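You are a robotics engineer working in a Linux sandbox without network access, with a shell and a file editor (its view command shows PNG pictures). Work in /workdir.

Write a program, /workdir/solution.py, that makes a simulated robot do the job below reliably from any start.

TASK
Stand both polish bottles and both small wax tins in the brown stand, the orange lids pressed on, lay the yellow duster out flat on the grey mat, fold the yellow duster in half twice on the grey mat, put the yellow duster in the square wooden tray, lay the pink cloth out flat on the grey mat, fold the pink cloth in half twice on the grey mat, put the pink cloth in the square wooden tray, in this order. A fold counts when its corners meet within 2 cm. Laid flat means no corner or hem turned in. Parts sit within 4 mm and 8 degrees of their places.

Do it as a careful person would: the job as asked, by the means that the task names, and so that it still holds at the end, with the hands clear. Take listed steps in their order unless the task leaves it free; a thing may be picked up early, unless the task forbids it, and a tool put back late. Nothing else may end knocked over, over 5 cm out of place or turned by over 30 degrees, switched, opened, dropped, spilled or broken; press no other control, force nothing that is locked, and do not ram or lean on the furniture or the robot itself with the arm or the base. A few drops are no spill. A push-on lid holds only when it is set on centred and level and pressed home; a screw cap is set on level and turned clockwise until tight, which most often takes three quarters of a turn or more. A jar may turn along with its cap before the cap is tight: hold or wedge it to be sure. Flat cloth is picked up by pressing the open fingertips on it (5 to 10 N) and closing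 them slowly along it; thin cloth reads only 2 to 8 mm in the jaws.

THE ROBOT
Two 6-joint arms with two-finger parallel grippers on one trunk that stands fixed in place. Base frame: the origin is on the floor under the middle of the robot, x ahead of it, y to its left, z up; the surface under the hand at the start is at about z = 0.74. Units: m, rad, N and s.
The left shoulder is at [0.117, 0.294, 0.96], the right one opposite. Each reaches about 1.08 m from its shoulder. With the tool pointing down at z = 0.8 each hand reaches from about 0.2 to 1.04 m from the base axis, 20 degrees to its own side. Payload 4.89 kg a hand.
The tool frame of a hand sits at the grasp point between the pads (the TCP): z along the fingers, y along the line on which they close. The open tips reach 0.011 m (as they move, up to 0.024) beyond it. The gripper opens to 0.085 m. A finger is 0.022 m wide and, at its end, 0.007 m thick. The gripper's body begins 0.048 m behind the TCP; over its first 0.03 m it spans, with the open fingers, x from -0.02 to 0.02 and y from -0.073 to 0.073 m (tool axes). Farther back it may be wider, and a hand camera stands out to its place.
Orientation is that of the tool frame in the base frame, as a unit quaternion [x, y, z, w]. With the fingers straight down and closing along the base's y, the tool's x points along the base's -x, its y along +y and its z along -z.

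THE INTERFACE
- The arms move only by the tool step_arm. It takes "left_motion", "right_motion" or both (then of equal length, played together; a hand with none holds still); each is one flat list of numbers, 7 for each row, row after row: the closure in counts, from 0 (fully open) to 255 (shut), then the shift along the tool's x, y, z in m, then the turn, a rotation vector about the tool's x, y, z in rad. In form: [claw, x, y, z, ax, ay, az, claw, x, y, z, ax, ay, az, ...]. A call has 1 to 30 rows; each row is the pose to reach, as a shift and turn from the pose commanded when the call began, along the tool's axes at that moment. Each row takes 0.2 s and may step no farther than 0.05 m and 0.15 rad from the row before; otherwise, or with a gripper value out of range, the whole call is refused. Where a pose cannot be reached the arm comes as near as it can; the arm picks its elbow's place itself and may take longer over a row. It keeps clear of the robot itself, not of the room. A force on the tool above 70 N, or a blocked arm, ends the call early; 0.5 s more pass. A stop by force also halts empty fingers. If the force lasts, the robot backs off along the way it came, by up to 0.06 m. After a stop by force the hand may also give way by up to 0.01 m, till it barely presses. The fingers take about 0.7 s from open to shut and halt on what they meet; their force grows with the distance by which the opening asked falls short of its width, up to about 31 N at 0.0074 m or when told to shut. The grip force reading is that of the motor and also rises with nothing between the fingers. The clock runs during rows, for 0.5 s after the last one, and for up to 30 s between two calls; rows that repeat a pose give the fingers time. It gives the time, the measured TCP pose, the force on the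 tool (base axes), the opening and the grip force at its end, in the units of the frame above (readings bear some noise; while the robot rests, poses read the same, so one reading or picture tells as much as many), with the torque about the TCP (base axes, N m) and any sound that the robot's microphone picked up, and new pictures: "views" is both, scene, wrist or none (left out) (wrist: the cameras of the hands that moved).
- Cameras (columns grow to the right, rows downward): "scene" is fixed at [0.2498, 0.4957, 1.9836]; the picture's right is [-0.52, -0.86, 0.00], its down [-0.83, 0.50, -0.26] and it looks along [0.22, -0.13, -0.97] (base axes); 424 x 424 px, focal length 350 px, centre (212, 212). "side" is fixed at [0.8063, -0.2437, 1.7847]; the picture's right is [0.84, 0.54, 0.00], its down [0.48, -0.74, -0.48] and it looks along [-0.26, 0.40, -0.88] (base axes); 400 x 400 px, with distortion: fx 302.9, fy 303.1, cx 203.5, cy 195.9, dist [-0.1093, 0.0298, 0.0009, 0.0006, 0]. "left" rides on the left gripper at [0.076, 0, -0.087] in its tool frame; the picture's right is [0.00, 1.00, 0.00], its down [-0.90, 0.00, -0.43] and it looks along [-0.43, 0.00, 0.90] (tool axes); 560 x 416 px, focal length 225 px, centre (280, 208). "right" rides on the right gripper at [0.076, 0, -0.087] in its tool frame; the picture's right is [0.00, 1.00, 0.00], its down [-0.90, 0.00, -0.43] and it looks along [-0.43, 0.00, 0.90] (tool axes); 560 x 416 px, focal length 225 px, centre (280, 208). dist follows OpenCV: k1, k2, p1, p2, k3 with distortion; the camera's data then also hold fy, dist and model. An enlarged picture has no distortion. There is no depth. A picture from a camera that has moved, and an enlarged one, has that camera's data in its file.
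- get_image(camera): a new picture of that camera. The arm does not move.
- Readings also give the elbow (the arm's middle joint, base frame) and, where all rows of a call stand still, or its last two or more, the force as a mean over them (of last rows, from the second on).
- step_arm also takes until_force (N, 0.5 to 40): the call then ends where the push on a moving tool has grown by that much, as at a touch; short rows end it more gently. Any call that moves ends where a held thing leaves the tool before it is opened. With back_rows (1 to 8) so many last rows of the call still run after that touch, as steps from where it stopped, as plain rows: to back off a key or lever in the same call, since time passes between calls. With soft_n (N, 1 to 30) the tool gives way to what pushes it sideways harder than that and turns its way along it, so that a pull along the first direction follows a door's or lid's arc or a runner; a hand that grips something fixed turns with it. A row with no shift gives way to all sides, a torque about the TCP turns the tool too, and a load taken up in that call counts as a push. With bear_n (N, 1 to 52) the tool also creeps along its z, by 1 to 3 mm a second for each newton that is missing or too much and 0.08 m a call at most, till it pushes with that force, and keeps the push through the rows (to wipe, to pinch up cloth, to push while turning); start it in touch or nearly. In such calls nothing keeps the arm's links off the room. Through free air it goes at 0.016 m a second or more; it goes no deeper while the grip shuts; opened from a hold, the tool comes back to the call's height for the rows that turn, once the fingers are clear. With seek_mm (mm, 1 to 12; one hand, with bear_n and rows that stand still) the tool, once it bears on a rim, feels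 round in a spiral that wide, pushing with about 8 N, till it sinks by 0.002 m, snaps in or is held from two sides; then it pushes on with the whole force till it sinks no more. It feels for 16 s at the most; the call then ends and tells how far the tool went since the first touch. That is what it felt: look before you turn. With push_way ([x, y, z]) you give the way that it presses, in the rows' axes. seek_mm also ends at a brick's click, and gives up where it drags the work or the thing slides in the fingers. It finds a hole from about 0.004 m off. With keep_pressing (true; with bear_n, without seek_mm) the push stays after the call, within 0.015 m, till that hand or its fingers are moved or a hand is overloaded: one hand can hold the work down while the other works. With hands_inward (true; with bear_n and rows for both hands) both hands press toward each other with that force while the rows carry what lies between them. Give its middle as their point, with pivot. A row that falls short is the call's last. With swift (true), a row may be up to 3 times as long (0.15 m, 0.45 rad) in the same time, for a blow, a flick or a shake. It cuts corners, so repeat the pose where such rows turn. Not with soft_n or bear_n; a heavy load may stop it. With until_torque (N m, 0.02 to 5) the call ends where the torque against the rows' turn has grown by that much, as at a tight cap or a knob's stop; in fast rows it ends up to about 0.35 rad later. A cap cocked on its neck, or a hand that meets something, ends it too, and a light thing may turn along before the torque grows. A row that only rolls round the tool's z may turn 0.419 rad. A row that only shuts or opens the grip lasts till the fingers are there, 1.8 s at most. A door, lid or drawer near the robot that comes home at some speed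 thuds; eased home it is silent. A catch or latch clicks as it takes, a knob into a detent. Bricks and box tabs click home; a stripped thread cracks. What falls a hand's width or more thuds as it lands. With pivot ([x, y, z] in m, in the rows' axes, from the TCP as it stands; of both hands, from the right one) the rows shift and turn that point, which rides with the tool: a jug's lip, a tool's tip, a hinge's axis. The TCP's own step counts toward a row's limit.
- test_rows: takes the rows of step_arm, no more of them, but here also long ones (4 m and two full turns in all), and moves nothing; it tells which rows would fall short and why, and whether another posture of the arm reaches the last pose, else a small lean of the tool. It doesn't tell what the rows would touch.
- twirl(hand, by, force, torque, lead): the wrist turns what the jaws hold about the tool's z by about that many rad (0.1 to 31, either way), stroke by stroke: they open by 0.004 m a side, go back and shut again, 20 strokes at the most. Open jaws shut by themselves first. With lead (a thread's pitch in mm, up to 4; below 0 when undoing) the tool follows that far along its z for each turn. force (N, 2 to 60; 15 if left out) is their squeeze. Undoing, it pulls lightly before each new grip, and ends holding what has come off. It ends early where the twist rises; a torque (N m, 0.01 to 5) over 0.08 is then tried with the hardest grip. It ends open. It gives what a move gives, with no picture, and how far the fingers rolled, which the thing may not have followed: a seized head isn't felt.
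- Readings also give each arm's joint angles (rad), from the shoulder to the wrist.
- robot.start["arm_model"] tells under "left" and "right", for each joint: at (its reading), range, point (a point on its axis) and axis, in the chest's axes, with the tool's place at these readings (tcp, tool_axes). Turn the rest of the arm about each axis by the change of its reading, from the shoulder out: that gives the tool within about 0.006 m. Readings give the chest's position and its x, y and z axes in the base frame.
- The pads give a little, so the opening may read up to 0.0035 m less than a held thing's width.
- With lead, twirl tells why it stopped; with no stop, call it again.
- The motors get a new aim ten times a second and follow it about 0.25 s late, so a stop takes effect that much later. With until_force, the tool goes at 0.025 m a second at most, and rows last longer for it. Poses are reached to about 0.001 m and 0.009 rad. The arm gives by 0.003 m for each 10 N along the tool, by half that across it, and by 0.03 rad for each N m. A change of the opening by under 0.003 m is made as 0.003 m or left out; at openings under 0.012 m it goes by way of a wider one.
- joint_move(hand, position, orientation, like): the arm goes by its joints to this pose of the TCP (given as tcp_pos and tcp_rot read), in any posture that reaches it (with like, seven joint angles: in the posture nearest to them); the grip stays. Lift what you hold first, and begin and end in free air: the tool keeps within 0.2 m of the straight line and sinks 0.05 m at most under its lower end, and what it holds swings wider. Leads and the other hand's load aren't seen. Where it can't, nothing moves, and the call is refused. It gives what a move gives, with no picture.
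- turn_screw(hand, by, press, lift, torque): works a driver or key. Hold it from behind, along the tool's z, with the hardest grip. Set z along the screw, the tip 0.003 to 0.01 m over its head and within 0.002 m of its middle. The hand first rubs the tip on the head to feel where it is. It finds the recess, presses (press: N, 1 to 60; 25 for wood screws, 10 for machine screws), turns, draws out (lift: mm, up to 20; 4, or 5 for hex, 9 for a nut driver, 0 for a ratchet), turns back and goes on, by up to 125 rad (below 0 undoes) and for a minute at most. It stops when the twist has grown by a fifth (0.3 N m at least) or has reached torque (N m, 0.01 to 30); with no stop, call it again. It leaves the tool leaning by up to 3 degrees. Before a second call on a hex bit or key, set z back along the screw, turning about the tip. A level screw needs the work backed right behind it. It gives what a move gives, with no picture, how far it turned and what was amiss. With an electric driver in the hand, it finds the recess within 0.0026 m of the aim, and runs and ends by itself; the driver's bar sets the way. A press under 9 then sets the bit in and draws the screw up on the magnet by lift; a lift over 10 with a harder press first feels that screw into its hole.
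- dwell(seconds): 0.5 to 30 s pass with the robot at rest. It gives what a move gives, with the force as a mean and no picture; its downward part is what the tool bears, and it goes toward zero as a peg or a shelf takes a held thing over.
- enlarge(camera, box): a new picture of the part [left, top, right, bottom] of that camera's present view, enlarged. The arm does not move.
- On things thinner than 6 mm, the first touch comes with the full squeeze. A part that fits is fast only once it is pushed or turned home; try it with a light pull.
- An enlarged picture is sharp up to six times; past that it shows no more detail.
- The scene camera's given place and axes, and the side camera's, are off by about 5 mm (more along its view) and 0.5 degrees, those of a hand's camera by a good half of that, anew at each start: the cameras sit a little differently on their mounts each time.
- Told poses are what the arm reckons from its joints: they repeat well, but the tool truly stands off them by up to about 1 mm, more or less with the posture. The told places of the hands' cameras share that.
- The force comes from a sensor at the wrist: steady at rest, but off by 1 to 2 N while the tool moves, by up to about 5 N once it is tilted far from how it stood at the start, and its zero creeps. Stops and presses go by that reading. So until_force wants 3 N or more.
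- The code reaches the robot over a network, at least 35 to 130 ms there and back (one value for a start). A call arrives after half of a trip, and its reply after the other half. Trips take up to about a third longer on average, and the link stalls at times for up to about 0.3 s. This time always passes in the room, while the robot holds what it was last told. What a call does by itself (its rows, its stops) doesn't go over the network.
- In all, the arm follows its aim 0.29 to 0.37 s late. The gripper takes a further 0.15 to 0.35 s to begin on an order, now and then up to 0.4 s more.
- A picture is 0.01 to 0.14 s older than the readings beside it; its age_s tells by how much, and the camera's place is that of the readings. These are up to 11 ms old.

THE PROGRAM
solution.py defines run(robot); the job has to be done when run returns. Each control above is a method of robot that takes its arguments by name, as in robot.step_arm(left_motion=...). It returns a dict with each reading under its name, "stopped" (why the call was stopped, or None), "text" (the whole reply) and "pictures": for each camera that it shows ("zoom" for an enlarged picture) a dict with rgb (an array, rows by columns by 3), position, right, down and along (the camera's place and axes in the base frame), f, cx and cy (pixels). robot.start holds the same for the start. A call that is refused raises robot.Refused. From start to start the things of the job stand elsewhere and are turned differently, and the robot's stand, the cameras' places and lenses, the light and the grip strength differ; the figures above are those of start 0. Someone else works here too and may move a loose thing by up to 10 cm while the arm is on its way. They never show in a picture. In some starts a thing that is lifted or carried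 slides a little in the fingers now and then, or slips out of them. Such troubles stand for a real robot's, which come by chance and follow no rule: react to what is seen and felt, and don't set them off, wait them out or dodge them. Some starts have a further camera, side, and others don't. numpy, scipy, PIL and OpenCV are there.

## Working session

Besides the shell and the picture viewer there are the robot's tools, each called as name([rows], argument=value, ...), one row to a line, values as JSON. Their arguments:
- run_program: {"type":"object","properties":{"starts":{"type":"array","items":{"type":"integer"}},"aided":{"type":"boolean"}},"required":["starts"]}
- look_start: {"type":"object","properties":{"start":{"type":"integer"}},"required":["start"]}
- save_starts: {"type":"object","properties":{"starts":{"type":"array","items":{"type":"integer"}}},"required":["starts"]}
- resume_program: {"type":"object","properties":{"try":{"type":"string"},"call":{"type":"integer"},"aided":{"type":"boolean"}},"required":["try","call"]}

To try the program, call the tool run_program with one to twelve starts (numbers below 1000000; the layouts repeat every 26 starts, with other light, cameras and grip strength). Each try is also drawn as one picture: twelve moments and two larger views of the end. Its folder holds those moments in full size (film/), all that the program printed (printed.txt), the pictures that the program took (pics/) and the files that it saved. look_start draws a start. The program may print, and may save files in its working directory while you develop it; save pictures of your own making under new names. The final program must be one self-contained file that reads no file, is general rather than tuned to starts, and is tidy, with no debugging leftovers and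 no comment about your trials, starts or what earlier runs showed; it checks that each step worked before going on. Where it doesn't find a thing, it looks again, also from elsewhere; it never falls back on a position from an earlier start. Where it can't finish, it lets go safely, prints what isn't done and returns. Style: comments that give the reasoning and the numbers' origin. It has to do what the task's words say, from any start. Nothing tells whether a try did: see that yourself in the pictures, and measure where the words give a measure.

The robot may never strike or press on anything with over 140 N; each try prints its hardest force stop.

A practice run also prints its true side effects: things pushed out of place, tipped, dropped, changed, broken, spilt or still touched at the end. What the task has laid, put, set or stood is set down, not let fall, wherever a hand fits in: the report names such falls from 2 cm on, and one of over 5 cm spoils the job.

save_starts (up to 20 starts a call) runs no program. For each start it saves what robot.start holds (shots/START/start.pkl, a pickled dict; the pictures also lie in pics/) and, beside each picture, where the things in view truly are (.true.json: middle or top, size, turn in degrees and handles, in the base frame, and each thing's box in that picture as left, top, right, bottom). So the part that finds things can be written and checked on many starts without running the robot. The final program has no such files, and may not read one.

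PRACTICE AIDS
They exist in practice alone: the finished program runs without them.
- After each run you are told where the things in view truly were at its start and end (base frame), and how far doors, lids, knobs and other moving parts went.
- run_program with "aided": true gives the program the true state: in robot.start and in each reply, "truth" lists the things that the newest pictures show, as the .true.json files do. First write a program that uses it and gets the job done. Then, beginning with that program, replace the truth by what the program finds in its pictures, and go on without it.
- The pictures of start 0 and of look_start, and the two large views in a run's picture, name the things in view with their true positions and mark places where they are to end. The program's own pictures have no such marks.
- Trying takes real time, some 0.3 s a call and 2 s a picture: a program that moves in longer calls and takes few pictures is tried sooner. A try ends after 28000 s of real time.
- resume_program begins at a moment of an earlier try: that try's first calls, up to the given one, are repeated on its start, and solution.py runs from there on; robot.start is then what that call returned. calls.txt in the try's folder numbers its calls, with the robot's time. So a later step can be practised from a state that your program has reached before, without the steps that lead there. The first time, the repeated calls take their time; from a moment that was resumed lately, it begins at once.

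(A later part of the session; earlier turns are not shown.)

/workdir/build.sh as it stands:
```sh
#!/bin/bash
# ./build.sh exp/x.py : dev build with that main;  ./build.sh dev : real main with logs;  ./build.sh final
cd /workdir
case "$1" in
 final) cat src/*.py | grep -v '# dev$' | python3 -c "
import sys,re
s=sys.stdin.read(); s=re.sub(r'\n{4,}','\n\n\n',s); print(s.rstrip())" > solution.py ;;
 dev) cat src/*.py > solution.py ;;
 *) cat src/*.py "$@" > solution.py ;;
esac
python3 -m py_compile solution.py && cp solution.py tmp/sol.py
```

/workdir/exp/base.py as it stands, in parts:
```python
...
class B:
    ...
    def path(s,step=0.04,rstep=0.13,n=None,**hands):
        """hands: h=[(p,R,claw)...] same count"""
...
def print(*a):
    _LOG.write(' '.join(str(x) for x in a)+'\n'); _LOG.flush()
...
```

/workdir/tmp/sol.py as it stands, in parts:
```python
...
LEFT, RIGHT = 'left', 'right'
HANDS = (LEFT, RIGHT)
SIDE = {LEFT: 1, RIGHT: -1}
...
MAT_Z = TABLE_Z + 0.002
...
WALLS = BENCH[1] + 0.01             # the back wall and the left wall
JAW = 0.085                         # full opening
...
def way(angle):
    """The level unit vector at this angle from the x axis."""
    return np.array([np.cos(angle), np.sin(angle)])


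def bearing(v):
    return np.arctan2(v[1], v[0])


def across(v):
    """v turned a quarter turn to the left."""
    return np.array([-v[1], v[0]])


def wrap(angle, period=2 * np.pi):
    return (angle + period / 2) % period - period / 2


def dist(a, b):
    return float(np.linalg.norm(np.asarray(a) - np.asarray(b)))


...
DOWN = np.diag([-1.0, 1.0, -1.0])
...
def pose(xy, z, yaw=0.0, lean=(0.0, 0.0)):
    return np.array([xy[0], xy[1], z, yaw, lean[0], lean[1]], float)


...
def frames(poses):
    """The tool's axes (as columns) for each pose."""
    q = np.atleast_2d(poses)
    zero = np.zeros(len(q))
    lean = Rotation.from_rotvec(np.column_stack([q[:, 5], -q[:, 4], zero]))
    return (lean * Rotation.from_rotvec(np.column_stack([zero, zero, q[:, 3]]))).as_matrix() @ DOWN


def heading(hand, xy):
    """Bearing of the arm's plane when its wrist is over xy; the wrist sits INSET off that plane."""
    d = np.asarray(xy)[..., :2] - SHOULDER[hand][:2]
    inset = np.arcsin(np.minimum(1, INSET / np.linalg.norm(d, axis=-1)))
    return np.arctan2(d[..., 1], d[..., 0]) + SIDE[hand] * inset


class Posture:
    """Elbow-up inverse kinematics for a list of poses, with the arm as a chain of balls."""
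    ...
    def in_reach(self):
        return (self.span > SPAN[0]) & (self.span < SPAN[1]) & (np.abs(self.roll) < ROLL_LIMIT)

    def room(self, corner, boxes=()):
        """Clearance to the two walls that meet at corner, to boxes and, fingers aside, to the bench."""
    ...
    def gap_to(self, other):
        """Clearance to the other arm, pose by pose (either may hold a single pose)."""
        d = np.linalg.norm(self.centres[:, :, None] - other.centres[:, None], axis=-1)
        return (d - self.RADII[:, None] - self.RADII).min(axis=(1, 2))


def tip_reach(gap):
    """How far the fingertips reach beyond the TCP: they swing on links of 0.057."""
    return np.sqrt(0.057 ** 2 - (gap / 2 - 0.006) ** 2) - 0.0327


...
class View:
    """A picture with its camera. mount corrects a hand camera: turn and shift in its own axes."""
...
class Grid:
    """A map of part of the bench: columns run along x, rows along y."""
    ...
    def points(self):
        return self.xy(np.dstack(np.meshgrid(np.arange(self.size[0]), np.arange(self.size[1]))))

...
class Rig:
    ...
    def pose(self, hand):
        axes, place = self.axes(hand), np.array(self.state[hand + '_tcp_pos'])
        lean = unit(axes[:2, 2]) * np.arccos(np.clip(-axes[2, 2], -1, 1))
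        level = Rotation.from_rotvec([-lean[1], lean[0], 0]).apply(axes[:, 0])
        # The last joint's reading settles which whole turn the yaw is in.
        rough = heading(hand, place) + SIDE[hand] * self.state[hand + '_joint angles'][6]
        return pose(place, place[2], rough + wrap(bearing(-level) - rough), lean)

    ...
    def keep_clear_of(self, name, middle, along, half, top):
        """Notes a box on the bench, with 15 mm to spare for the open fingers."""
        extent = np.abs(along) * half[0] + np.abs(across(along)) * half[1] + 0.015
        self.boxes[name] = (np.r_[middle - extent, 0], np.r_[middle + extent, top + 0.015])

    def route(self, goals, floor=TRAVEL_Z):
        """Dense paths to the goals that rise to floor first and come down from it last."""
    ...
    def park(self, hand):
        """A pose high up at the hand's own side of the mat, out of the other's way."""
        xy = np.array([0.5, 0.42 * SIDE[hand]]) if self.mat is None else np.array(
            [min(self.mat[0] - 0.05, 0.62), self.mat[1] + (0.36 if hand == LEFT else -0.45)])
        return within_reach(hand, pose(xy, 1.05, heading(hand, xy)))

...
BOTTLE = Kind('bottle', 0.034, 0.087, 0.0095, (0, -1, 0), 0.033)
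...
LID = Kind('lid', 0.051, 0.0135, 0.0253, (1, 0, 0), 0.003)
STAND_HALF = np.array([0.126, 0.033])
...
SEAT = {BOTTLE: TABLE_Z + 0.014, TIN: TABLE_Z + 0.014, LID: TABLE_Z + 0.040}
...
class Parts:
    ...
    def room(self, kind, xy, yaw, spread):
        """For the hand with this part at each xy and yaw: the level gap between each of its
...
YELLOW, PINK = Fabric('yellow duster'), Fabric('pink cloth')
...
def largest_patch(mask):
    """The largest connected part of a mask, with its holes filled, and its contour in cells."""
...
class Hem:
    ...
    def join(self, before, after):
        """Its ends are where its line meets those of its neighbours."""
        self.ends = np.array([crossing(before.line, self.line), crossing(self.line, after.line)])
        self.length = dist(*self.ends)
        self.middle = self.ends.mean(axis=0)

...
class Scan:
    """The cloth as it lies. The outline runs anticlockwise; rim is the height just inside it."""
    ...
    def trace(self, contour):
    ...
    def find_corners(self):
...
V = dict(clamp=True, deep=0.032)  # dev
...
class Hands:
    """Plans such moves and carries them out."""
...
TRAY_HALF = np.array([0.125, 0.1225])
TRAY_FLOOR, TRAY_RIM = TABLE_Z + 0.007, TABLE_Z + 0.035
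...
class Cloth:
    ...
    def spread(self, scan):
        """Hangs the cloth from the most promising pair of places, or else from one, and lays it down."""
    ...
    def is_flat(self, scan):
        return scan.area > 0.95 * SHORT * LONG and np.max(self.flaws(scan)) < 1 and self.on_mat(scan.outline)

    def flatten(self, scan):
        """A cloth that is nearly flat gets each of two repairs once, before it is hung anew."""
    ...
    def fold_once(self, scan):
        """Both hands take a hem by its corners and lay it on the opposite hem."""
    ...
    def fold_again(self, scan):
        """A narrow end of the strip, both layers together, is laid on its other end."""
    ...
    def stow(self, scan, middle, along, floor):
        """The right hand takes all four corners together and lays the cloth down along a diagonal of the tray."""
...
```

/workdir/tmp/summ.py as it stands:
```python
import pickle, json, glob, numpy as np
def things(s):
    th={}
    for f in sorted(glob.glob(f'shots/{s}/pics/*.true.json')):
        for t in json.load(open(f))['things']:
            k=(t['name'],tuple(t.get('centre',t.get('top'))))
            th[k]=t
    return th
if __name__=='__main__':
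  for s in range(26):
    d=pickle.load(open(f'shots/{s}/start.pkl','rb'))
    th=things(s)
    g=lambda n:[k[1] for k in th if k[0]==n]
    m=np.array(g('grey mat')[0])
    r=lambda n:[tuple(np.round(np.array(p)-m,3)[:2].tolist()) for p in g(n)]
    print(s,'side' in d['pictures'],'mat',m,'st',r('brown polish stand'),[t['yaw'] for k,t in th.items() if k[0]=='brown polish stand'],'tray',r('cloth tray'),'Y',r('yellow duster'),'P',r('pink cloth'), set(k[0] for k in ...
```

```bash
cd /workdir; cat src/40_parts.py; cat tmp/t9.py; cat tmp/ls.py; cat tmp/sv.py; cat tmp/t10.py; nproc; free -g
```

```text
# ---------------------------------------------------------------------------------------------
# Bottles, tins and lids. They stand on the right of the bench, so this is the right hand's work.
# ---------------------------------------------------------------------------------------------
@dataclass(frozen=True)
class Kind:
    """A round thing, with its measures as taken from pictures."""
    name: str
    width: float
    height: float
    disc: float     # radius of its top face
    edge: tuple     # weights of log R, G, B that are higher on that face than round it
    hold: float     # the fingertips grip this far above its foot

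    def colour(self, red, blue, light):
        """Its top face by log colour ratios; the limits lie midway to the other colours in view."""
        if self is BOTTLE:
            return (red > 0.55) & (blue > -0.3 * red)
        if self is TIN:
            return (red > -0.05) & (red < 0.31) & (blue < -0.3) & (light > -0.2)
        return (red > 0.33) & (blue < -0.3 * red) & (light > -0.5)


BOTTLE = Kind('bottle', 0.034, 0.087, 0.0095, (0, -1, 0), 0.033)
TIN = Kind('tin', 0.047, 0.036, 0.0232, (0.5, 0.5, 0), 0.022)
LID = Kind('lid', 0.051, 0.0135, 0.0253, (1, 0, 0), 0.003)

STAND_HALF = np.array([0.126, 0.033])
STAND_Z = TABLE_Z + 0.030
HOLES = ((BOTTLE, -0.0996), (BOTTLE, -0.0416), (TIN, 0.022), (TIN, 0.091))    # along the stand
HOLE_PLAY = 0.001       # a hole's radius exceeds its part's by this much
# The height of a part's foot once it is in place, as felt on setting it down.
SEAT = {BOTTLE: TABLE_Z + 0.014, TIN: TABLE_Z + 0.014, LID: TABLE_Z + 0.040}
JOBS = [(kind, hole) for hole, (kind, _) in enumerate(HOLES)] + [(LID, 2), (LID, 3)]


def find_discs(view, grey, kind, z, grid):
    """Middles of round patches of the kind's colour and size on the level z, best first."""
    patch = grid.draw(view, kind.colour(*view.chroma(grey)) * view.free(), z)
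    n = int((kind.disc + 0.012) / grid.cell)
    radius = grid.cell * np.hypot(*np.mgrid[-n:n + 1, -n:n + 1])
    inside, ring = radius < kind.disc - 0.002, (radius > kind.disc + 0.004) & (radius < n * grid.cell)
    score = cv2.filter2D(patch, -1, inside / inside.sum() - ring / ring.sum())
    found = []
    while True:
        _, best, _, cell = cv2.minMaxLoc(score)
        if best < 0.6:
            return found
        found.append(grid.xy(cell))
        cv2.circle(score, cell, n, 0, -1)


def fit_rim(view, centre, z, radius, edge, search=0.004):
    """The middle of a round edge near centre, half of which at least has to show."""
    image = cv2.GaussianBlur(np.log(view.rgb.astype(np.float32) + 10) @ np.float32(edge), (0, 0), 1.0)
    rays = way(np.linspace(0, 2 * np.pi, 72, endpoint=False)).T
    for reach in (search, 0.002):
        radii = radius + np.arange(-reach, reach, 0.0001)
        points = centre + rays[:, None] * radii[:, None]
        pixels = view.pixel(np.dstack([points, np.full(points.shape[:2], z)])).astype(np.float32)
        profile = cv2.remap(image, pixels, None, cv2.INTER_LINEAR, borderMode=cv2.BORDER_REPLICATE)
        fall = cv2.GaussianBlur(-np.gradient(profile, axis=1), (9, 1), 2)
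        rim = points[np.arange(len(rays)), fall.argmax(axis=1)]
        fit = least_squares(lambda c: np.linalg.norm(rim - c[:2], axis=1) - c[2], np.r_[centre, radius],
                            loss='cauchy', f_scale=0.0003)
        centre, radius = fit.x[:2], fit.x[2]
    if np.mean(np.abs(fit.fun) < 0.0005) < 0.5:
        raise Trouble('a rim could not be made out')
    return centre


def find_stand(view, grey, near):
    """The stand's middle and the direction from its small holes to its large ones."""
    grid = Grid(near, 0.27, 0.002)
    red, blue, light = view.chroma(grey)
    brown = grid.draw(view, (red > 0.08) * (blue > -0.45) * (light < 0.1) * view.free(), STAND_Z)
    return find_box(grid, brown, STAND_HALF, 0.01)


class Parts:
    hand = RIGHT

    def __init__(self, rig):
        self.rig = rig
        self.grey = rig.grey[self.hand]
        self.area = rig.mat + [-0.16, -0.39]    # the bench's front right quarter
        self.stand, self.along = self.area + [0.14, 0], None
        self.filled = [None] * len(HOLES)       # what shows on top in each hole
        self.snapped = set()                    # holes whose lid was heard to snap on
        self.fast = set()                       # holes whose lid has been pressed and felt to be home
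        self.loose = {}

    def run(self, rounds=16):
        """Works through the jobs, each time doing the first that the pictures show to be open."""
        for _ in range(rounds):
            try:
                self.check_stand()
                job = next((job for job in JOBS if not self.done(*job)), None)
                note('job', self.rig.state['time'], job and (job[0].name, job[1]), [k and k.name for k in self.filled])  # dev
                if job is None:
                    return
                kind, hole = job
                if self.filled[hole] is LID:
                    self.press_lid(hole)
                else:
                    self.fetch(kind, hole)
            except Trouble as trouble:
                note('TROUBLE', trouble)  # dev
                self.let_go()
        raise Trouble('the stand is not filled')

    def done(self, kind, hole):
        if kind is LID:
            return self.filled[hole] is LID and hole in self.fast
        return self.filled[hole] is not None

    # ----- seeing

    def hole(self, index):
        return self.stand + HOLES[index][1] * self.along

    def on_stand(self, xy):
        d = xy - self.stand
        return bool(np.all(np.abs([d @ self.along, d @ across(self.along)]) < STAND_HALF + 0.01))

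    def check_stand(self):
        """Finds the stand from straight above and sees what stands in each of its holes."""
        rig, centre = self.rig, self.stand
        for shift in ((0, 0), (0, 0), (-0.1, 0), (0.1, 0), (0, 0.15), (0, 0)):
            centre = self.stand + shift
            rig.travel({self.hand: rig.vantage(self.hand, centre, 0.40, np.pi / 2)}, JAW, hold=2)
            view = rig.look_at(self.hand, centre, 0.17, STAND_Z)
            self.stand, self.along = find_stand(view, self.grey, centre) or (self.stand, None)
            if self.along is not None and dist(self.stand, centre) < 0.025:
                break
        else:
            raise Trouble('the stand was not found')
        for index, (part, _) in enumerate(HOLES):
            self.filled[index] = None
            for kind in (part, LID) if part is TIN else (part,):
                tops = find_discs(view, self.grey, kind, SEAT[kind] + kind.height, Grid(self.hole(index), 0.05, 0.001))
                note('  hole', index, kind.name, [xy - self.hole(index) for xy in tops])  # dev
                if any(dist(xy, self.hole(index)) < 0.007 for xy in tops):
                    self.filled[index] = kind
        self.fast &= {index for index, kind in enumerate(self.filled) if kind is LID}

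    def find_loose(self, wanted):
        """Maps the loose parts, from further places till one of the wanted kind shows."""
        rig = self.rig
        self.loose = {kind: [] for kind in SEAT}
        for shift in ((0, 0), (-0.06, -0.12), (-0.05, 0.15), (0.12, -0.1), (0.15, 0.25), (0.3, 0), (0, 0.4)):
            centre = self.area + shift
            rig.travel({self.hand: rig.vantage(self.hand, centre, 0.42, heading(self.hand, centre))}, hold=2)
            view = rig.look_at(self.hand, centre, 0.26)
            for kind, found in self.loose.items():
                for xy in find_discs(view, self.grey, kind, TABLE_Z + kind.height, Grid(centre, 0.3, 0.002)):
                    new = all(dist(xy, old) > 0.025 for old in found)
                    if new and rig.on_bench(xy) and not self.on_stand(xy):
                        found.append(xy)
            note('loose', {k.name: v for k, v in self.loose.items()})  # dev
            if self.loose[wanted]:
                return self.loose[wanted]
        raise Trouble('no %s was found' % wanted.name)

    def over_head(self, centre, z, height, yaw):
        """The pose with the camera straight over centre, where an error in z shifts nothing."""
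        return within_reach(self.hand, pose(centre + CAMERA_AT[0] * way(yaw), z + height + CAMERA_AT[2], yaw))

    def spot(self, kind, near, z):
        """The middle of a part's top by its colour, from where the hand stands."""
        view = self.rig.look_at(self.hand, near, 0.045, z)
        found = find_discs(view, self.grey, kind, z, Grid(near, 0.06, 0.001))
        if not found:
            raise Trouble('the %s is not where it was' % kind.name)
        return view, min(found, key=lambda xy: dist(xy, near))

    def measure(self, kind, near, z):
        """The same by its rim, to a fraction of a millimetre."""
        view, xy = self.spot(kind, near, z)
        return fit_rim(view, xy, z, kind.disc, kind.edge)

    def obstacles(self):
        """(place, radius, top) of all that stands in this part of the bench."""
        things = [(xy, kind.width / 2, TABLE_Z + kind.height) for kind, found in self.loose.items() for xy in found]
        things += [(self.stand + s * self.along, STAND_HALF[1] + 0.005, STAND_Z) for s in np.linspace(-0.1, 0.1, 9)]
        return things + [(self.hole(index), kind.width / 2, SEAT[kind] + kind.height)
                         for index, kind in enumerate(self.filled) if kind]

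    def room(self, kind, xy, yaw, spread):
        """For the hand with this part at each xy and yaw: the level gap between each of its
        members and each obstacle, and the height of the part's foot at which one passes the other."""
        grip = kind.hold + tip_reach(kind.width)
        # Part, fingertips, knuckles, camera: offset ahead, offset aside, radius, underside over the foot.
        members = np.array([(0, 0, kind.width / 2, 0), (-0.08, 0, 0.035, grip + 0.06)]
                           + [(0, s * (kind.width / 2 + spread), 0.011, kind.hold) for s in (-1, 1)]
                           + [(0, s * 0.055, 0.018, grip + 0.015) for s in (-1, 1)])
        things = np.array([(*place, radius, top) for place, radius, top in self.obstacles()])
        ahead = way(np.atleast_1d(yaw))
        places = (np.reshape(xy, (-1, 1, 2)) + members[:, :1] * ahead.T[:, None]
                  + members[:, 1:2] * across(ahead).T[:, None])
        gaps = np.linalg.norm(places[:, :, None] - things[:, :2], axis=-1) - members[:, 2:3] - things[:, 2]
        return gaps, things[:, 3] - members[:, 3:]

    # ----- handling

    def grip_turn(self, kind, xy):
        """The turn of the hand that keeps it clearest of the neighbours."""
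        yaws = heading(self.hand, xy) + np.linspace(-1.8, 1.8, 37)
        gaps, passes = self.room(kind, xy, yaws, 0.012)
        room = np.where(passes > TABLE_Z, gaps, 1)[:, 1:].min(axis=(1, 2))
        return yaws[np.argmax(np.minimum(room, 0.02) - 0.002 * np.abs(yaws - np.pi / 2))]

    def pick(self, kind, xy):
        """Grips the part and returns its place, and that of its foot in the tool's axes."""
        rig, hand = self.rig, self.hand
        top = TABLE_Z + kind.height
        self.loose[kind] = [place for place in self.loose[kind] if dist(place, xy) > 0.02]
        yaw = self.grip_turn(kind, xy)
        rig.travel({hand: self.over_head(xy, top, 0.24 - kind.height * 0.8, yaw)}, floor=0.89, hold=2)
        xy = self.measure(kind, xy, top)
        rig.move({hand: [at_height(pose(xy, 0, yaw), rig.pose(hand)[2]), pose(xy, top + 0.035, yaw)]},
                 kind.width + 0.016, hold=2)
        # One more look just before the fingers go down, since someone may have moved it meanwhile.
        if dist(self.spot(kind, xy, top)[1], xy) > 0.007:
            raise Trouble('the %s has been moved' % kind.name)
        if rig.move({hand: pose(xy, TABLE_Z + kind.hold + tip_reach(kind.width), yaw)}, step=0.005, until_force=6):
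            raise Trouble('the fingers met something on the way down')
        rig.set_gap([hand], kind.width - 0.012, hold=1)
        self.check_grip(kind)
        foot = (np.r_[xy, TABLE_Z] - rig.pose(hand)[:3]) @ rig.axes(hand)
        return xy, foot * [1, 0, 1]     # the jaws have centred it

    def check_grip(self, kind):
        if not -0.005 < self.rig.gap(self.hand) - kind.width < 0.002:
            raise Trouble('the %s is not in the fingers' % kind.name)

    def holding(self, foot, xy, z, yaw):
        """The pose that has the held part's foot at xy and z."""
        q = pose(xy, z, yaw)
        return q - np.r_[frames(q)[0] @ foot, 0, 0, 0]

    def carry(self, kind, foot, goal, yaw):
        """Takes the held part over the goal, round tall things and 12 mm above the others: a
        bottle that drops from much higher falls over."""
        here = self.rig.pose(self.hand)
        best = (np.inf, None)
        for via in Grid((here[:2] + goal) / 2, 0.135, 0.03).points().reshape(-1, 2):
            line = np.vstack([np.linspace(here[:2], via, 25), np.linspace(via, goal, 25)])
            run = np.r_[0, np.cumsum(np.linalg.norm(np.diff(line, axis=0), axis=1))]
            yaws = np.interp(run, [0, 0.7 * run[-1] + 1e-6], [here[3], yaw])
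            gaps, passes = self.room(kind, line, yaws, 0.004)
            needed = np.where(gaps < 0.008, passes, 0).max(axis=(1, 2)).clip(MAT_Z) + 0.012
            heights = (needed - 2 * np.abs(run[:, None] - run)).max(axis=1)     # ramps, not steps
            cost = np.sum((heights[1:] - TABLE_Z) * np.diff(run))
            if cost < best[0] and self.rig.on_bench(via):
                best = (cost, np.column_stack([line, heights, yaws]))
        path = [self.holding(foot, p[:2], p[2], p[3]) for p in best[1]]
        self.rig.move({self.hand: thin_out(path, 0.018)}, step=0.025, hold=1)
        self.check_grip(kind)

    def fetch(self, kind, hole):
        rig, hand = self.rig, self.hand
        yaw = bearing(self.along)   # the jaws close across the stand, where nothing is beside them
        rim = SEAT[TIN] + TIN.height if kind is LID else STAND_Z
        rig.travel({hand: self.over_head(self.hole(hole), rim, 0.2, yaw)}, floor=0.88, hold=2)
        if kind is LID:
            goal = self.measure(TIN, self.hole(hole), rim)
        else:
            goal = fit_rim(rig.look_at(hand, self.hole(hole), 0.04, rim), self.hole(hole), rim,
                           kind.width / 2 + HOLE_PLAY, (-0.33, -0.33, -0.33), 0.006)
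        origin, foot = self.pick(kind, min(self.find_loose(kind), key=lambda xy: dist(xy, goal)))
        self.dbg(kind, foot, 'picked')  # dev
        picked_yaw, snaps = rig.pose(hand)[3], rig.snaps
        self.carry(kind, foot, goal, yaw)
        self.dbg(kind, foot, 'over')  # dev
        if not self.seat(kind, self.holding(foot, goal, SEAT[kind], yaw)):
            # It has shifted in the fingers, or the stand has; set it down and begin afresh.
            self.carry(kind, foot, origin, picked_yaw)
            rig.move({hand: self.holding(foot, origin, TABLE_Z - 0.01, picked_yaw)}, step=0.003, until_force=4)
        self.let_go()
        if rig.snaps > snaps:
            self.snapped.add(hole)

    def seat(self, kind, home):
        """Lowers the held part till it is home, feeling round if it lands on the rim."""
        rig, hand = self.rig, self.hand
        touched = rig.move({hand: raised(home, -0.006)}, step=0.002, until_force=4)
        self.check_grip(kind)
        note('  touch', bool(touched), rig.pose(hand)[2] - home[2])  # dev
        if touched and kind is LID:
            # A lid goes on with about 10 N; the fingers would slide on it at twice that.
            rig.move({hand: rig.pose(hand)}, hold=8, bear_n=12)
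            note('  pressed', rig.pose(hand)[2] - home[2])  # dev
        if touched and rig.pose(hand)[2] > home[2] + 0.005:
            rig.move({hand: rig.pose(hand)}, hold=4, bear_n=12 if kind is LID else 8, seek_mm=5)
            note('  sought', rig.pose(hand)[:3] - home[:3])  # dev
        if touched and rig.pose(hand)[2] < home[2] + 0.005:
            return True
        rig.move({hand: at_height(rig.pose(hand), home[2] + 0.045)}, step=0.02)
        return False

    def press_lid(self, hole):
        """Presses a lid with both fingertips. It is home once it lies low and has snapped, or
        has taken more than the 30 N that a push fit needs at most."""
        rig, hand = self.rig, self.hand
        top, yaw, gap = SEAT[LID] + LID.height, bearing(self.along), 0.025
        rig.travel({hand: self.over_head(self.hole(hole), top, 0.18, yaw)}, gap, floor=0.88, hold=2)
        home = pose(self.measure(LID, self.hole(hole), top), top + tip_reach(gap), yaw)
        rig.move({hand: [at_height(home, rig.pose(hand)[2]), raised(home, 0.02)]})
        if rig.move({hand: raised(home, -0.006)}, step=0.002, until_force=4):
            snaps = rig.snaps
            for force in (20, 32, 42):
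                rig.move({hand: rig.pose(hand)}, hold=10, bear_n=force)
                note('  lid', rig.pose(hand)[2] - home[2], rig.force(hand), rig.snaps)  # dev
                if rig.snaps > snaps or hole in self.snapped:
                    break
            if rig.pose(hand)[2] < home[2] + 0.002:
                self.fast.add(hole)
        rig.withdraw([hand], 0.07)

    def let_go(self):
        """Opens just enough to be clear of what is between the fingers and leaves straight up."""
        rig, hand = self.rig, self.hand
        if rig.pose(hand)[2] < 0.88:
            rig.set_gap([hand], min(JAW, max(rig.gap(hand) + 0.014, rig.opening[hand] + 0.026)))
            rig.withdraw([hand], 0.89 - rig.pose(hand)[2])

    def dbg(self, kind, foot, tag):  # dev
        rig = self.rig  # dev
        rig.look(self.hand, [190, 170, 370, 416])  # dev
        for t in rig.truth or []:  # dev
            if 'centre' in t and 'size' in t and abs(t['size'][2] - kind.height) < 0.002:  # dev
                d = (np.array(t['centre']) - rig.pose(self.hand)[:3]) @ rig.axes(self.hand) - foot + [0, 0, kind.height / 2]  # dev
                if np.linalg.norm(d) < 0.04: note('  inhand', tag, d * 1000, t['tilt'], rig.gap(self.hand))  # dev
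import sys,pickle,time,glob; sys.path.insert(0,'tmp')
from sol import *
from mont import mont
from summ import things
class FR(Rig):
    def __init__(s,mat): s.mat=mat; s.corner=mat+WALLS
    def pose(s,h): return s.park(h)
out=[]
for f in ['013_start0/scan_p04','013_start1/scan_p05','013_start2/scan_y03','013_start19/scan_y06']:
    d=pickle.load(open(f'runs/{f}.pkl','rb')); fab=YELLOW if d['name'][0]=='y' else PINK
    sc=Scan([View(p,d['mount']) for p in d['views']],d['grey'],fab,d['centre'],0.26)
    print([(round(x.length, 3), round(x.bow, 3), round(np.percentile(x.rim, 92), 4), np.round(x.merits, 1)) for x in sc.hems()])
    out.append(sc.picture()[:520])
cv2.imwrite('tmp/m.png',mont(out,4))
for s in (0,2,4,6,7,19):
    mat=np.array([k[1] for k in things(s) if k[0]=='grey mat'][0][:2]); c=X(FR(mat),PINK); S=0.311; o=c.site
    T=time.time()
    res=[]
    for k in range(4):
        inw=way(k*np.pi/2); al=-across(inw); m=o-inw*S/2
        for flip in (0,1):
            p=c.plan_pair(hem_grip(m-al*S/2,inw,-1),hem_grip(m+al*S/2,inw,1),True,flip); res.append(p and (round(p.turn,1),round(p.pull[0]),p.apart))
    print(s,o,res,time.time()-T)
    g=[Grip(o+[0,d*0.14],0) for d in (1,-1)]; cen=o-[0.02,0]
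    p=c.plan_hang(g,S/2,0.28,[(0,p,cen+0.05*p) for p in (way(0),way(np.pi))]); print('  f1',p and (p.pull,p.apart))
    g=[Grip(cen+[d*0.06,0],np.pi/2) for d in (1,-1)]
    p=c.plan_hang(g,S/2,0.12,[(wrap(bearing(p)+np.pi/2,np.pi),p,o+0.05*p) for p in (way(np.pi / 2), way(-np.pi / 2), way(0), way(np.pi))]); print('  f2',p)
import sys,re,glob
for d in sys.argv[1:]:
    out=[]
    for l in open(f'runs/{d}/log.txt'):
        l=l.strip().replace('np.float64','').replace('array','')
        if l.startswith('scan'):
            m=re.match(r'scan (\d+) \S+ \d+ area (\S+)',l); o=re.search(r'\((0\.\d+|1\.0), \[\[',l); out.append(f'#{m[1]}:{o[1] if o else "?"}')
        elif l.startswith('hems'): out.append('FLAT' if 'True' in l else '')
        elif l.startswith('LAY'): out.append('L'+l.split()[1])
        elif l.startswith('pair'): out.append('P'+l.split()[1])
        elif l.startswith(('DRAG','FOLD','TRANSFER')): out.append(l.split()[0])
        elif l.startswith(('TROUBLE','FAILED')): out.append('!'+l[8:50].replace('stopped in row','row').replace('the held thing left the tool','LEFT'))
        elif l.startswith('end'): out.append(l[:16])
    print(d,' '.join(x for x in out if x))
"""sv.py ncols scale mode dir:a-b ...   (mode p photo, h height, b both)"""
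import sys,glob,cv2,numpy as np,os
sys.path.insert(0,'tmp')
from mont import mont
nc=int(sys.argv[1]); sc=float(sys.argv[2]); mode=sys.argv[3]; ims=[]
for a in sys.argv[4:]:
    d,_,r=a.partition(':')
    fs=sorted(glob.glob(f'runs/{d}/scan_*.png'),key=lambda f:(os.path.basename(f)[5]!='y',f))
    if r:
        keep=[]
        for part in r.split(','):
            pre=part[0] if part[0] in 'yp' else ''; part=part[len(pre):]
            lo,_,hi=part.partition('-'); keep+=[f for f in fs if int(lo)<=int(f[-6:-4])<=int(hi or lo) and os.path.basename(f)[5:].startswith(pre)]
        fs=keep
    for f in fs:
        im=cv2.imread(f); n=im.shape[1]; c=int(os.environ.get('CROP',45))
        p,h=im[c:n-c,c:n-c],im[n+c:2*n-c,c:n-c]
        im={'p':p,'h':h,'b':np.vstack([p,h])}[mode]
        im=cv2.resize(im,None,fx=sc,fy=sc,interpolation=cv2.INTER_AREA if sc<1 else cv2.INTER_CUBIC)
        cv2.putText(im,d.split('start')[1]+':'+f[-7:-4],(3,12),0,0.42,(255,255,255),1); ims.append(im)
cv2.imwrite('tmp/m.png',mont(ims,nc))
import sys,glob,pickle; sys.path.insert(0,'tmp')
from sol import *
from mont import mont
ims=[]
for f in sorted(glob.glob('runs/008_*/rigid.pkl')):
    d=pickle.load(open(f,'rb'))
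    p,z,tr=d['out'][-1]
    v=View(z,d['mount'][RIGHT]); t=[t for t in tr if 'tray' in t['name']][0]
    print(f,d['mat'],t)
    g=Grid(d['mat']+[0.18,-0.415],0.2,0.001)
    ims.append(g.draw(v,v.rgb,0.775)[:,:,::-1])
    r,b,l=v.chroma(d['grey'][RIGHT])
    for name,off in (('floor',(0,0)),('rim',(-0.122,0)),('bench',(-0.15,0.06)),('behind',(0.145,0))):
        px=v.pixel(np.r_[np.array(t['top'][:2])+off,0.775]).astype(int)
        px=np.clip(px,2,[555,410]); print('   ',name,[round(float(np.median(c[px[1]-1:px[1]+2,px[0]-1:px[0]+2])),2) for c in (r,b,l)],end='')
    print()
cv2.imwrite('tmp/m.png',mont(ims,3))
2
               total        used        free      shared  buff/cache   available
Mem:               3           0           3           0           0           3
Swap:              0           0           0
```

```bash
cd /workdir; cat > tmp/fake.py <<'EOF'
import sys,pickle,time,glob; sys.path.insert(0,'tmp')
from sol import *
import sol
from summ import things
class FakeRobot:
    class Refused(Exception): pass
    def __init__(s):
        s.p={LEFT:np.array([0.45,0.5,1.05]),RIGHT:np.array([0.5,-0.3,1.05])}
        s.R={h:DOWN.copy() for h in HANDS}; s.yaw={h:0.0 for h in HANDS}; s.g={h:JAW for h in HANDS}; s.t=0; s.calls=0; s.trace=[]
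        s.start=s.read(None)
    def read(s,stopped):
        d=dict(time=round(s.t,1),text='',stopped=stopped)
        for h in HANDS:
            d[h+'_tcp_pos']=list(s.p[h]); d[h+'_tcp_rot']=list(Rotation.from_matrix(s.R[h]).as_quat())
            d[h+'_wrist_force']=[0,0,0]; d[h+'_finger_gap']=max(s.g[h],0.002); d[h+'_grip_force']=0
            d[h+'_joint angles']=[0]*6+[SIDE[h]*(s.yaw[h]-heading(h,s.p[h]))]
        return d
    def step_arm(s,left_motion=None,right_motion=None,until_force=None,bear_n=None,**o):
        m={h:np.reshape(x,(-1,7)) for h,x in ((LEFT,left_motion),(RIGHT,right_motion)) if x is not None}
        n={len(x) for x in m.values()}; assert len(n)==1 and max(n)<=30
        p0={h:s.p[h].copy() for h in m}; R0={h:s.R[h].copy() for h in m}
        s.calls+=1; s.t+=0.6
        for i in range(max(n)):
            s.t+=0.2
            for h,rows in m.items():
                p=p0[h]+R0[h]@rows[i,1:4]; R=R0[h]@Rotation.from_rotvec(rows[i,4:]).as_matrix()
                if dist(p,s.p[h])>0.05 or Rotation.from_matrix(R@s.R[h].T).magnitude()>0.15: raise s.Refused('step too long %s %s'%(dist(p,s.p[h]),Rotation.from_matrix(R@s.R[h].T).magnitude()))
                s.yaw[h]+=wrap(bearing(-R[:2,0])-s.yaw[h]); s.p[h]=p; s.R[h]=R; s.g[h]=JAW*(1-rows[i,0]/255)
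                s.trace.append((h,p.copy(),s.yaw[h],s.g[h]))
            if until_force and any((s.p[h]+s.R[h][:,2]*tip_reach(s.g[h]))[2]<MAT_Z+0.002 for h in m): return s.read('the force has changed by as much as was asked')
        return s.read(None)
def load(f,shift=None):
    d=pickle.load(open(f'runs/{f}.pkl','rb')); fab=YELLOW if d['name'][0]=='y' else PINK
    views=[dict(p) for p in d['views']]; c=np.array(d['centre'])
    if shift is not None:
        for p in views: p['position']=np.array(p['position'])+np.r_[shift,0]
        c=c+shift
    return Scan([View(p,d['mount']) for p in views],d['grey'],fab,c,0.26),d
def matof(s): return np.array([k[1] for k in things(s) if k[0]=='grey mat'][0][:2])
def rig_for(mat):
    rig=Rig(FakeRobot()); rig.mat=mat; rig.corner=mat+WALLS
    st=mat+[-0.015,-0.411]
    rig.keep_clear_of('stand', st, way(np.pi / 2), STAND_HALF, SEAT[LID] + LID.height)
    rig.keep_clear_of('bottles', st + [0, -0.07], way(np.pi / 2), (0.05, 0.02), SEAT[BOTTLE] + BOTTLE.height)
    rig.keep_clear_of('tray', mat+[0.18,-0.415], way(np.pi/2), TRAY_HALF, TRAY_RIM)
    rig.robot.p={h:rig.park(h)[:3] for h in HANDS}; rig.robot.R={h:frames(rig.park(h))[0] for h in HANDS}; rig.robot.yaw={h:rig.park(h)[3] for h in HANDS}
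    rig.state=rig.robot.read(None)
    return rig
sol.note=lambda *a: print(*a) if not str(a[0]).startswith(('  bear','  shut','  lifted','  laid','  ironed','  stretch')) else None
Cloth.show=lambda *a: None
EOF
cat > tmp/t20.py <<'EOF'
from fake import *
import traceback
fs=sorted(glob.glob('runs/014_*/scan_*.pkl')); rng=np.random.default_rng(1)
for f in rng.choice(fs,14,replace=False):
    f=f[5:-4]; s=int(f.split('start')[1].split('/')[0])
    T=time.time(); sc,d=load(f); T1=time.time()
    rig=rig_for(matof(s%26)); c=Cloth(rig,Hands(rig),None,sc.fabric); c.hung_from=sc.middle+[0,0.2]
    print('==',f,round(sc.area,3),d['truth'] and d['truth']['lies_open'])
    try: print('flat',c.is_flat(sc)); c.flatten(sc)
    except Exception: traceback.print_exc()
    print('   scan %.1f plan %.1f sim %.1f calls %d'%(T1-T,time.time()-T1,rig.robot.t,rig.robot.calls))
EOF
./build.sh exp/c3.py; PYTHONPATH=tmp python3 tmp/t20.py 2>&1 | tail -90
```

```text
Traceback (most recent call last):
  File "/workdir/tmp/t20.py", line 1, in <module>
    from fake import *
  File "/workdir/tmp/fake.py", line 2, in <module>
    from sol import *
  File "/workdir/tmp/sol.py", line 18, in <module>
    import cv2
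ModuleNotFoundError: No module named 'cv2'
```

```bash
cd /workdir; echo $PYTHONPATH; PYTHONPATH=$PYTHONPATH:tmp python3 tmp/t20.py 2>&1 | tail -90
```

```text
  !! 3.2 ['']
  !! 4.2 ['']
  !! 7.0 ['']
  !! 8.2 ['']
  !! 10.6 ['']
  !! 12.0 ['']
  !! 16.4 ['']
  !! 18.2 ['']
  !! 22.4 ['']
  !! 23.2 ['']
  !! 25.8 ['']
  !! 27.0 ['']
   scan 0.6 plan 0.4 sim 27.0 calls 12
== 014_start23/scan_y13 0.043 0.48
flat False
  plans 72 0.37
PAIR 0.25 False 0.22 [1. 0.] flip
  !! 4.2 ['']
  !! 5.2 ['']
  !! 8.0 ['']
  !! 9.2 ['']
  !! 11.6 ['']
  !! 13.0 ['']
  !! 16.2 ['']
  !! 19.0 ['']
  !! 23.2 ['']
  !! 24.0 ['']
  !! 26.6 ['']
  !! 27.8 ['']
   scan 0.5 plan 0.2 sim 27.8 calls 12
== 014_start5/scan_p07 0.044 0.48
flat False
  plans 8 0.28
ONE ['left'] [0. 1.]
  !! 2.6 ['']
  !! 3.6 ['']
  !! 6.4 ['']
  !! 7.6 ['']
  !! 10.2 ['']
  !! 11.6 ['']
  !! 18.2 ['']
  !! 22.4 ['']
  !! 23.2 ['']
  !! 26.2 ['']
  !! 27.4 ['']
   scan 0.5 plan 0.1 sim 27.4 calls 11
== 014_start7/scan_y14 0.024 0.27
flat False
  plans 8 0.22
ONE ['right'] [0. 1.]
  !! 2.6 ['']
  !! 3.6 ['']
  !! 6.4 ['']
  !! 7.6 ['']
  !! 10.2 ['']
  !! 11.6 ['']
  !! 18.2 ['']
  !! 21.8 ['']
  !! 22.6 ['']
  !! 25.6 ['']
  !! 26.8 ['']
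   scan 0.6 plan 0.1 sim 26.8 calls 11
== 014_start13/scan_y10 0.043 0.49
flat False
  plans 8 0.29
ONE ['right'] [0. 1.]
  !! 2.6 ['']
  !! 3.6 ['']
  !! 6.4 ['']
  !! 7.6 ['']
  !! 10.2 ['']
  !! 11.6 ['']
  !! 18.2 ['']
  !! 21.0 ['']
  !! 21.8 ['']
  !! 25.0 ['']
  !! 26.2 ['']
   scan 0.5 plan 0.1 sim 26.2 calls 11
== 014_start7/scan_y10 0.088 0.95
flat False
  flaws [1.3269 0.4054 0.6539 0.3408] [0.5124 1.2445 0.4463 1.244 ] True
  plans 6 0.13
DRAG 3 0.06
  !! 3.4 ['']
  !! 4.4 ['']
  !! 7.0 ['']
  !! 8.2 ['']
  !! 10.0 ['']
  !! 11.2 ['']
   scan 0.5 plan 0.1 sim 11.2 calls 6
```

```bash
cd /workdir; sed -i "s/'  stretch')/'  stretch','  !!','  plans')/" tmp/fake.py; cat >> tmp/fake.py <<'EOF'
def synth(centre,a,b,yaw=0.0):
    sc=Scan.__new__(Scan); sc.grid=g=Grid(centre,0.26,0.001)
    d=g.points()-centre
    sc.mask,contour=largest_patch((np.abs(d@way(yaw))<a/2)&(np.abs(d@across(way(yaw)))<b/2))
    sc.height=np.where(sc.mask,0.0015,0).astype(np.float32); sc.trust=np.ones(sc.mask.shape); sc.area=a*b; sc.middle=np.array(centre)
    sc.trace(contour); sc.corners=sc.find_corners(); return sc
EOF
cat > tmp/t21.py <<'EOF'
from fake import *
import traceback
out=[]
sol.note=lambda *a: out.append(' '.join(map(str,a))) if not str(a[0]).startswith(('  bear','  shut','  lifted','  laid','  ironed','  stretch','  !!')) else None
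for s in map(int,sys.argv[1:]):
    mat=matof(s); print('==',s,mat)
    for f1,f2,st in (('B','c','k'),('A','d','m')):
        V.update(fold1=f1,fold2=f2,stow=st,clamp=True,deep=0.035)
        rig=rig_for(mat); c=Cloth(rig,Hands(rig),None,PINK); out.clear(); T=time.time()
        try:
            sc=synth(c.site,0.292,0.313,0.05)
            assert c.is_flat(sc)
            if f1=='B': c.spread(sc)
            (c.fold_once if f1=='B' else c.fold_once_a)(sc)
            y=bearing(c.open_side); sc=synth(c.place,0.148,0.30,y)
            c.fold_again(sc)
            sc=synth(c.place,0.148,0.15,y)
            c.stow(sc,mat+[0.18,-0.415],way(np.pi/2),TRAY_FLOOR)
        except Trouble as e: out.append('TROUBLE %s'%e)
        except Exception: traceback.print_exc()
        print('  ',' | '.join(x.strip() for x in out),'%.1fs'%(time.time()-T))
EOF
PYTHONPATH=$PYTHONPATH:tmp python3 tmp/t21.py 0 2 4 6 7 13 19 25 8 22 2>&1 | tail -90
```

```text
== 0 [0.605 0.405]
   plans 0 inf | plans 60 0.61 | PAIR 1.06 True 0.26 [1. 0.] plain | plans 64 0.22 | FOLD1 B [-1.   -0.05] | plans 32 2.09 | FOLD2 c 0.035 ['left', 'right'] [-0.05  1.  ] | plans 6 0.44 | STOW k 0.035 [ 0.71 -0.71] 0.208 | TROUBLE no clear way for the left hand 0.9s
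   plans 96 0.13 | FOLD1 A [0. 1.] | plans 8 0.21 | FOLD2 d 0.035 ['left'] [-1. -0.] | plans 14 0.1 | STOW m 0.035 [-0. -1.] 0.147 0.3s
== 2 [0.555 0.505]
   plans 0 inf | plans 32 0.64 | PAIR 1.06 True 0.26 [1. 0.] plain | plans 36 0.79 | FOLD1 B [-1.   -0.05] | plans 16 3.2 | FOLD2 c 0.035 ['left', 'right'] [-0.05  1.  ] | TROUBLE no clear way for the right hand 0.8s
   plans 96 0.22 | FOLD1 A [1. 0.] | plans 5 0.05 | FOLD2 d 0.035 ['left'] [-0. -1.] | plans 16 0.15 | STOW m 0.035 [-0. -1.] 0.148 0.3s
== 4 [0.855 0.005]
   plans 36 0.82 | PAIR 1.06 True 0.26 [1. 0.] flip | plans 72 0.43 | FOLD1 B [-1.   -0.05] | plans 48 1.26 | FOLD2 c 0.035 ['left', 'right'] [ 0.05 -1.  ] | TROUBLE no clear way for the left hand 0.8s
   plans 144 0.26 | FOLD1 A [-1.  0.] | plans 8 0.08 | FOLD2 d 0.035 ['right'] [ 0. -1.] | plans 14 0.39 | STOW m 0.035 [-0. -1.] 0.147 0.3s
== 6 [0.705 0.405]
   plans 0 inf | plans 42 0.75 | PAIR 1.06 True 0.26 [1. 0.] plain | plans 52 0.63 | FOLD1 B [-1.   -0.05] | plans 24 2.39 | FOLD2 c 0.035 ['left', 'right'] [-0.05  1.  ] | plans 4 0.5 | STOW k 0.035 [ 0.71 -0.71] 0.208 0.9s
   plans 96 0.23 | FOLD1 A [1. 0.] | plans 5 0.03 | FOLD2 d 0.035 ['left'] [ 0. -1.] | plans 14 0.26 | STOW m 0.035 [0. 1.] 0.147 0.3s
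== 7 [0.655 0.005]
   plans 72 0.13 | PAIR 1.06 True 0.26 [-0. -1.] flip | plans 120 0.13 | FOLD1 B [ 0.05 -1.  ] | plans 64 1.16 | FOLD2 c 0.035 ['left', 'right'] [1.   0.06] | plans 8 0.23 | STOW k 0.035 [ 0.71 -0.71] 0.206 0.7s
   plans 144 0.13 | FOLD1 A [0. 1.] | plans 8 0.09 | FOLD2 d 0.035 ['right'] [-1.    0.01] | plans 16 0.13 | STOW m 0.035 [0. 1.] 0.148 0.3s
== 13 [0.855 0.005]
   plans 36 0.82 | PAIR 1.06 True 0.26 [1. 0.] flip | plans 72 0.43 | FOLD1 B [-1.   -0.05] | plans 48 1.26 | FOLD2 c 0.035 ['left', 'right'] [ 0.05 -1.  ] | TROUBLE no clear way for the left hand 0.7s
   plans 144 0.26 | FOLD1 A [-1.  0.] | plans 8 0.08 | FOLD2 d 0.035 ['right'] [ 0. -1.] | plans 14 0.39 | STOW m 0.035 [-0. -1.] 0.147 0.3s
== 19 [0.505 0.355]
   plans 36 0.48 | PAIR 1.06 True 0.26 [0. 1.] plain | TROUBLE no clear way for the right hand 0.4s
   plans 112 0.13 | FOLD1 A [0. 1.] | plans 8 0.21 | FOLD2 d 0.035 ['left'] [-1. -0.] | plans 16 0.2 | STOW m 0.035 [-1.  0.] 0.147 0.3s
== 25 [0.555 0.505]
   plans 0 inf | plans 32 0.64 | PAIR 1.06 True 0.26 [1. 0.] plain | plans 36 0.79 | FOLD1 B [-1.   -0.05] | plans 16 3.2 | FOLD2 c 0.035 ['left', 'right'] [-0.05  1.  ] | TROUBLE no clear way for the right hand 0.8s
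   plans 96 0.22 | FOLD1 A [1. 0.] | plans 5 0.05 | FOLD2 d 0.035 ['left'] [-0. -1.] | plans 16 0.15 | STOW m 0.035 [-0. -1.] 0.148 0.3s
== 8 [0.655 0.455]
   plans 0 inf | plans 40 0.82 | PAIR 1.06 True 0.26 [1. 0.] plain | plans 46 0.54 | FOLD1 B [-1.   -0.05] | plans 16 2.63 | FOLD2 c 0.035 ['left', 'right'] [-0.05  1.  ] | plans 0 inf | TROUBLE the way to the tray is out of reach 0.8s
   plans 96 0.21 | FOLD1 A [1. 0.] | plans 5 0.04 | FOLD2 d 0.035 ['left'] [ 0. -1.] | plans 16 0.21 | STOW m 0.035 [ 1. -0.] 0.147 0.3s
== 22 [0.655 0.455]
   plans 0 inf | plans 40 0.82 | PAIR 1.06 True 0.26 [1. 0.] plain | plans 46 0.54 | FOLD1 B [-1.   -0.05] | plans 16 2.63 | FOLD2 c 0.035 ['left', 'right'] [-0.05  1.  ] | plans 0 inf | TROUBLE the way to the tray is out of reach 0.8s
   plans 96 0.21 | FOLD1 A [1. 0.] | plans 5 0.04 | FOLD2 d 0.035 ['left'] [ 0. -1.] | plans 16 0.21 | STOW m 0.035 [ 1. -0.] 0.147 0.3s
```

```bash
cd /workdir; cat > tmp/t22.py <<'EOF'
from fake import *
import traceback
def dbg(rig):
    print({h:rig.pose(h) for h in HANDS})
    for h in HANDS:
        p=rig.route({h:rig.park(h)})[h]; o=LEFT if h==RIGHT else RIGHT
        a=Posture(h,p); print(h,'gap',a.gap_to(Posture(o,rig.pose(o))).round(3),'reach',a.in_reach().all(),'room',a.room(rig.corner,rig.boxes.values()).min())
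sol.note=lambda *a: None
for s in (19,4,2):
    mat=matof(s); V.update(fold1='B',fold2='c',stow='k',clamp=True,deep=0.035)
    rig=rig_for(mat); c=Cloth(rig,Hands(rig),None,PINK)
    try:
        sc=synth(c.site,0.292,0.313,0.05); c.spread(sc); c.fold_once(sc)
        y=bearing(c.open_side); sc=synth(c.place,0.148,0.30,y); c.fold_again(sc); dbg(rig)
    except Trouble as e: print(e); dbg(rig)
EOF
PYTHONPATH=$PYTHONPATH:tmp python3 tmp/t22.py
```

```text
no clear way for the right hand
{'left': array([ 0.674 ,  0.4538,  0.876 ,  0.0565,  0.002 , -0.0361]), 'right': array([ 0.455 , -0.095 ,  1.05  ,  0.4234,  0.    ,  0.    ])}
left gap [0.347 0.349 0.361 0.371 0.379 0.383 0.386 0.388 0.388 0.389 0.391 0.391] reach True room 0.0832654862086856
right gap [0.344] reach True room 0.15799999999999992
no clear way for the left hand
{'left': array([0.62  , 0.365 , 1.05  , 0.1425, 0.    , 0.    ]), 'right': array([ 0.62 , -0.445,  1.05 , -0.286, -0.   ,  0.   ])}
left gap [0.439] reach True room 0.04378702897634505
right gap [0.439] reach True room 0.15799999999999992
no clear way for the right hand
{'left': array([ 0.5963,  0.3164,  0.874 ,  0.047 , -0.4025,  0.0431]), 'right': array([ 0.505 ,  0.055 ,  1.05  ,  0.6106,  0.    , -0.    ])}
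left gap [0.141 0.145 0.179 0.213 0.248 0.275 0.283 0.29  0.296 0.302 0.309 0.316 0.325 0.331 0.336 0.336] reach True room 0.10935951792665294
right gap [0.141] reach True room 0.15799999999999992
```

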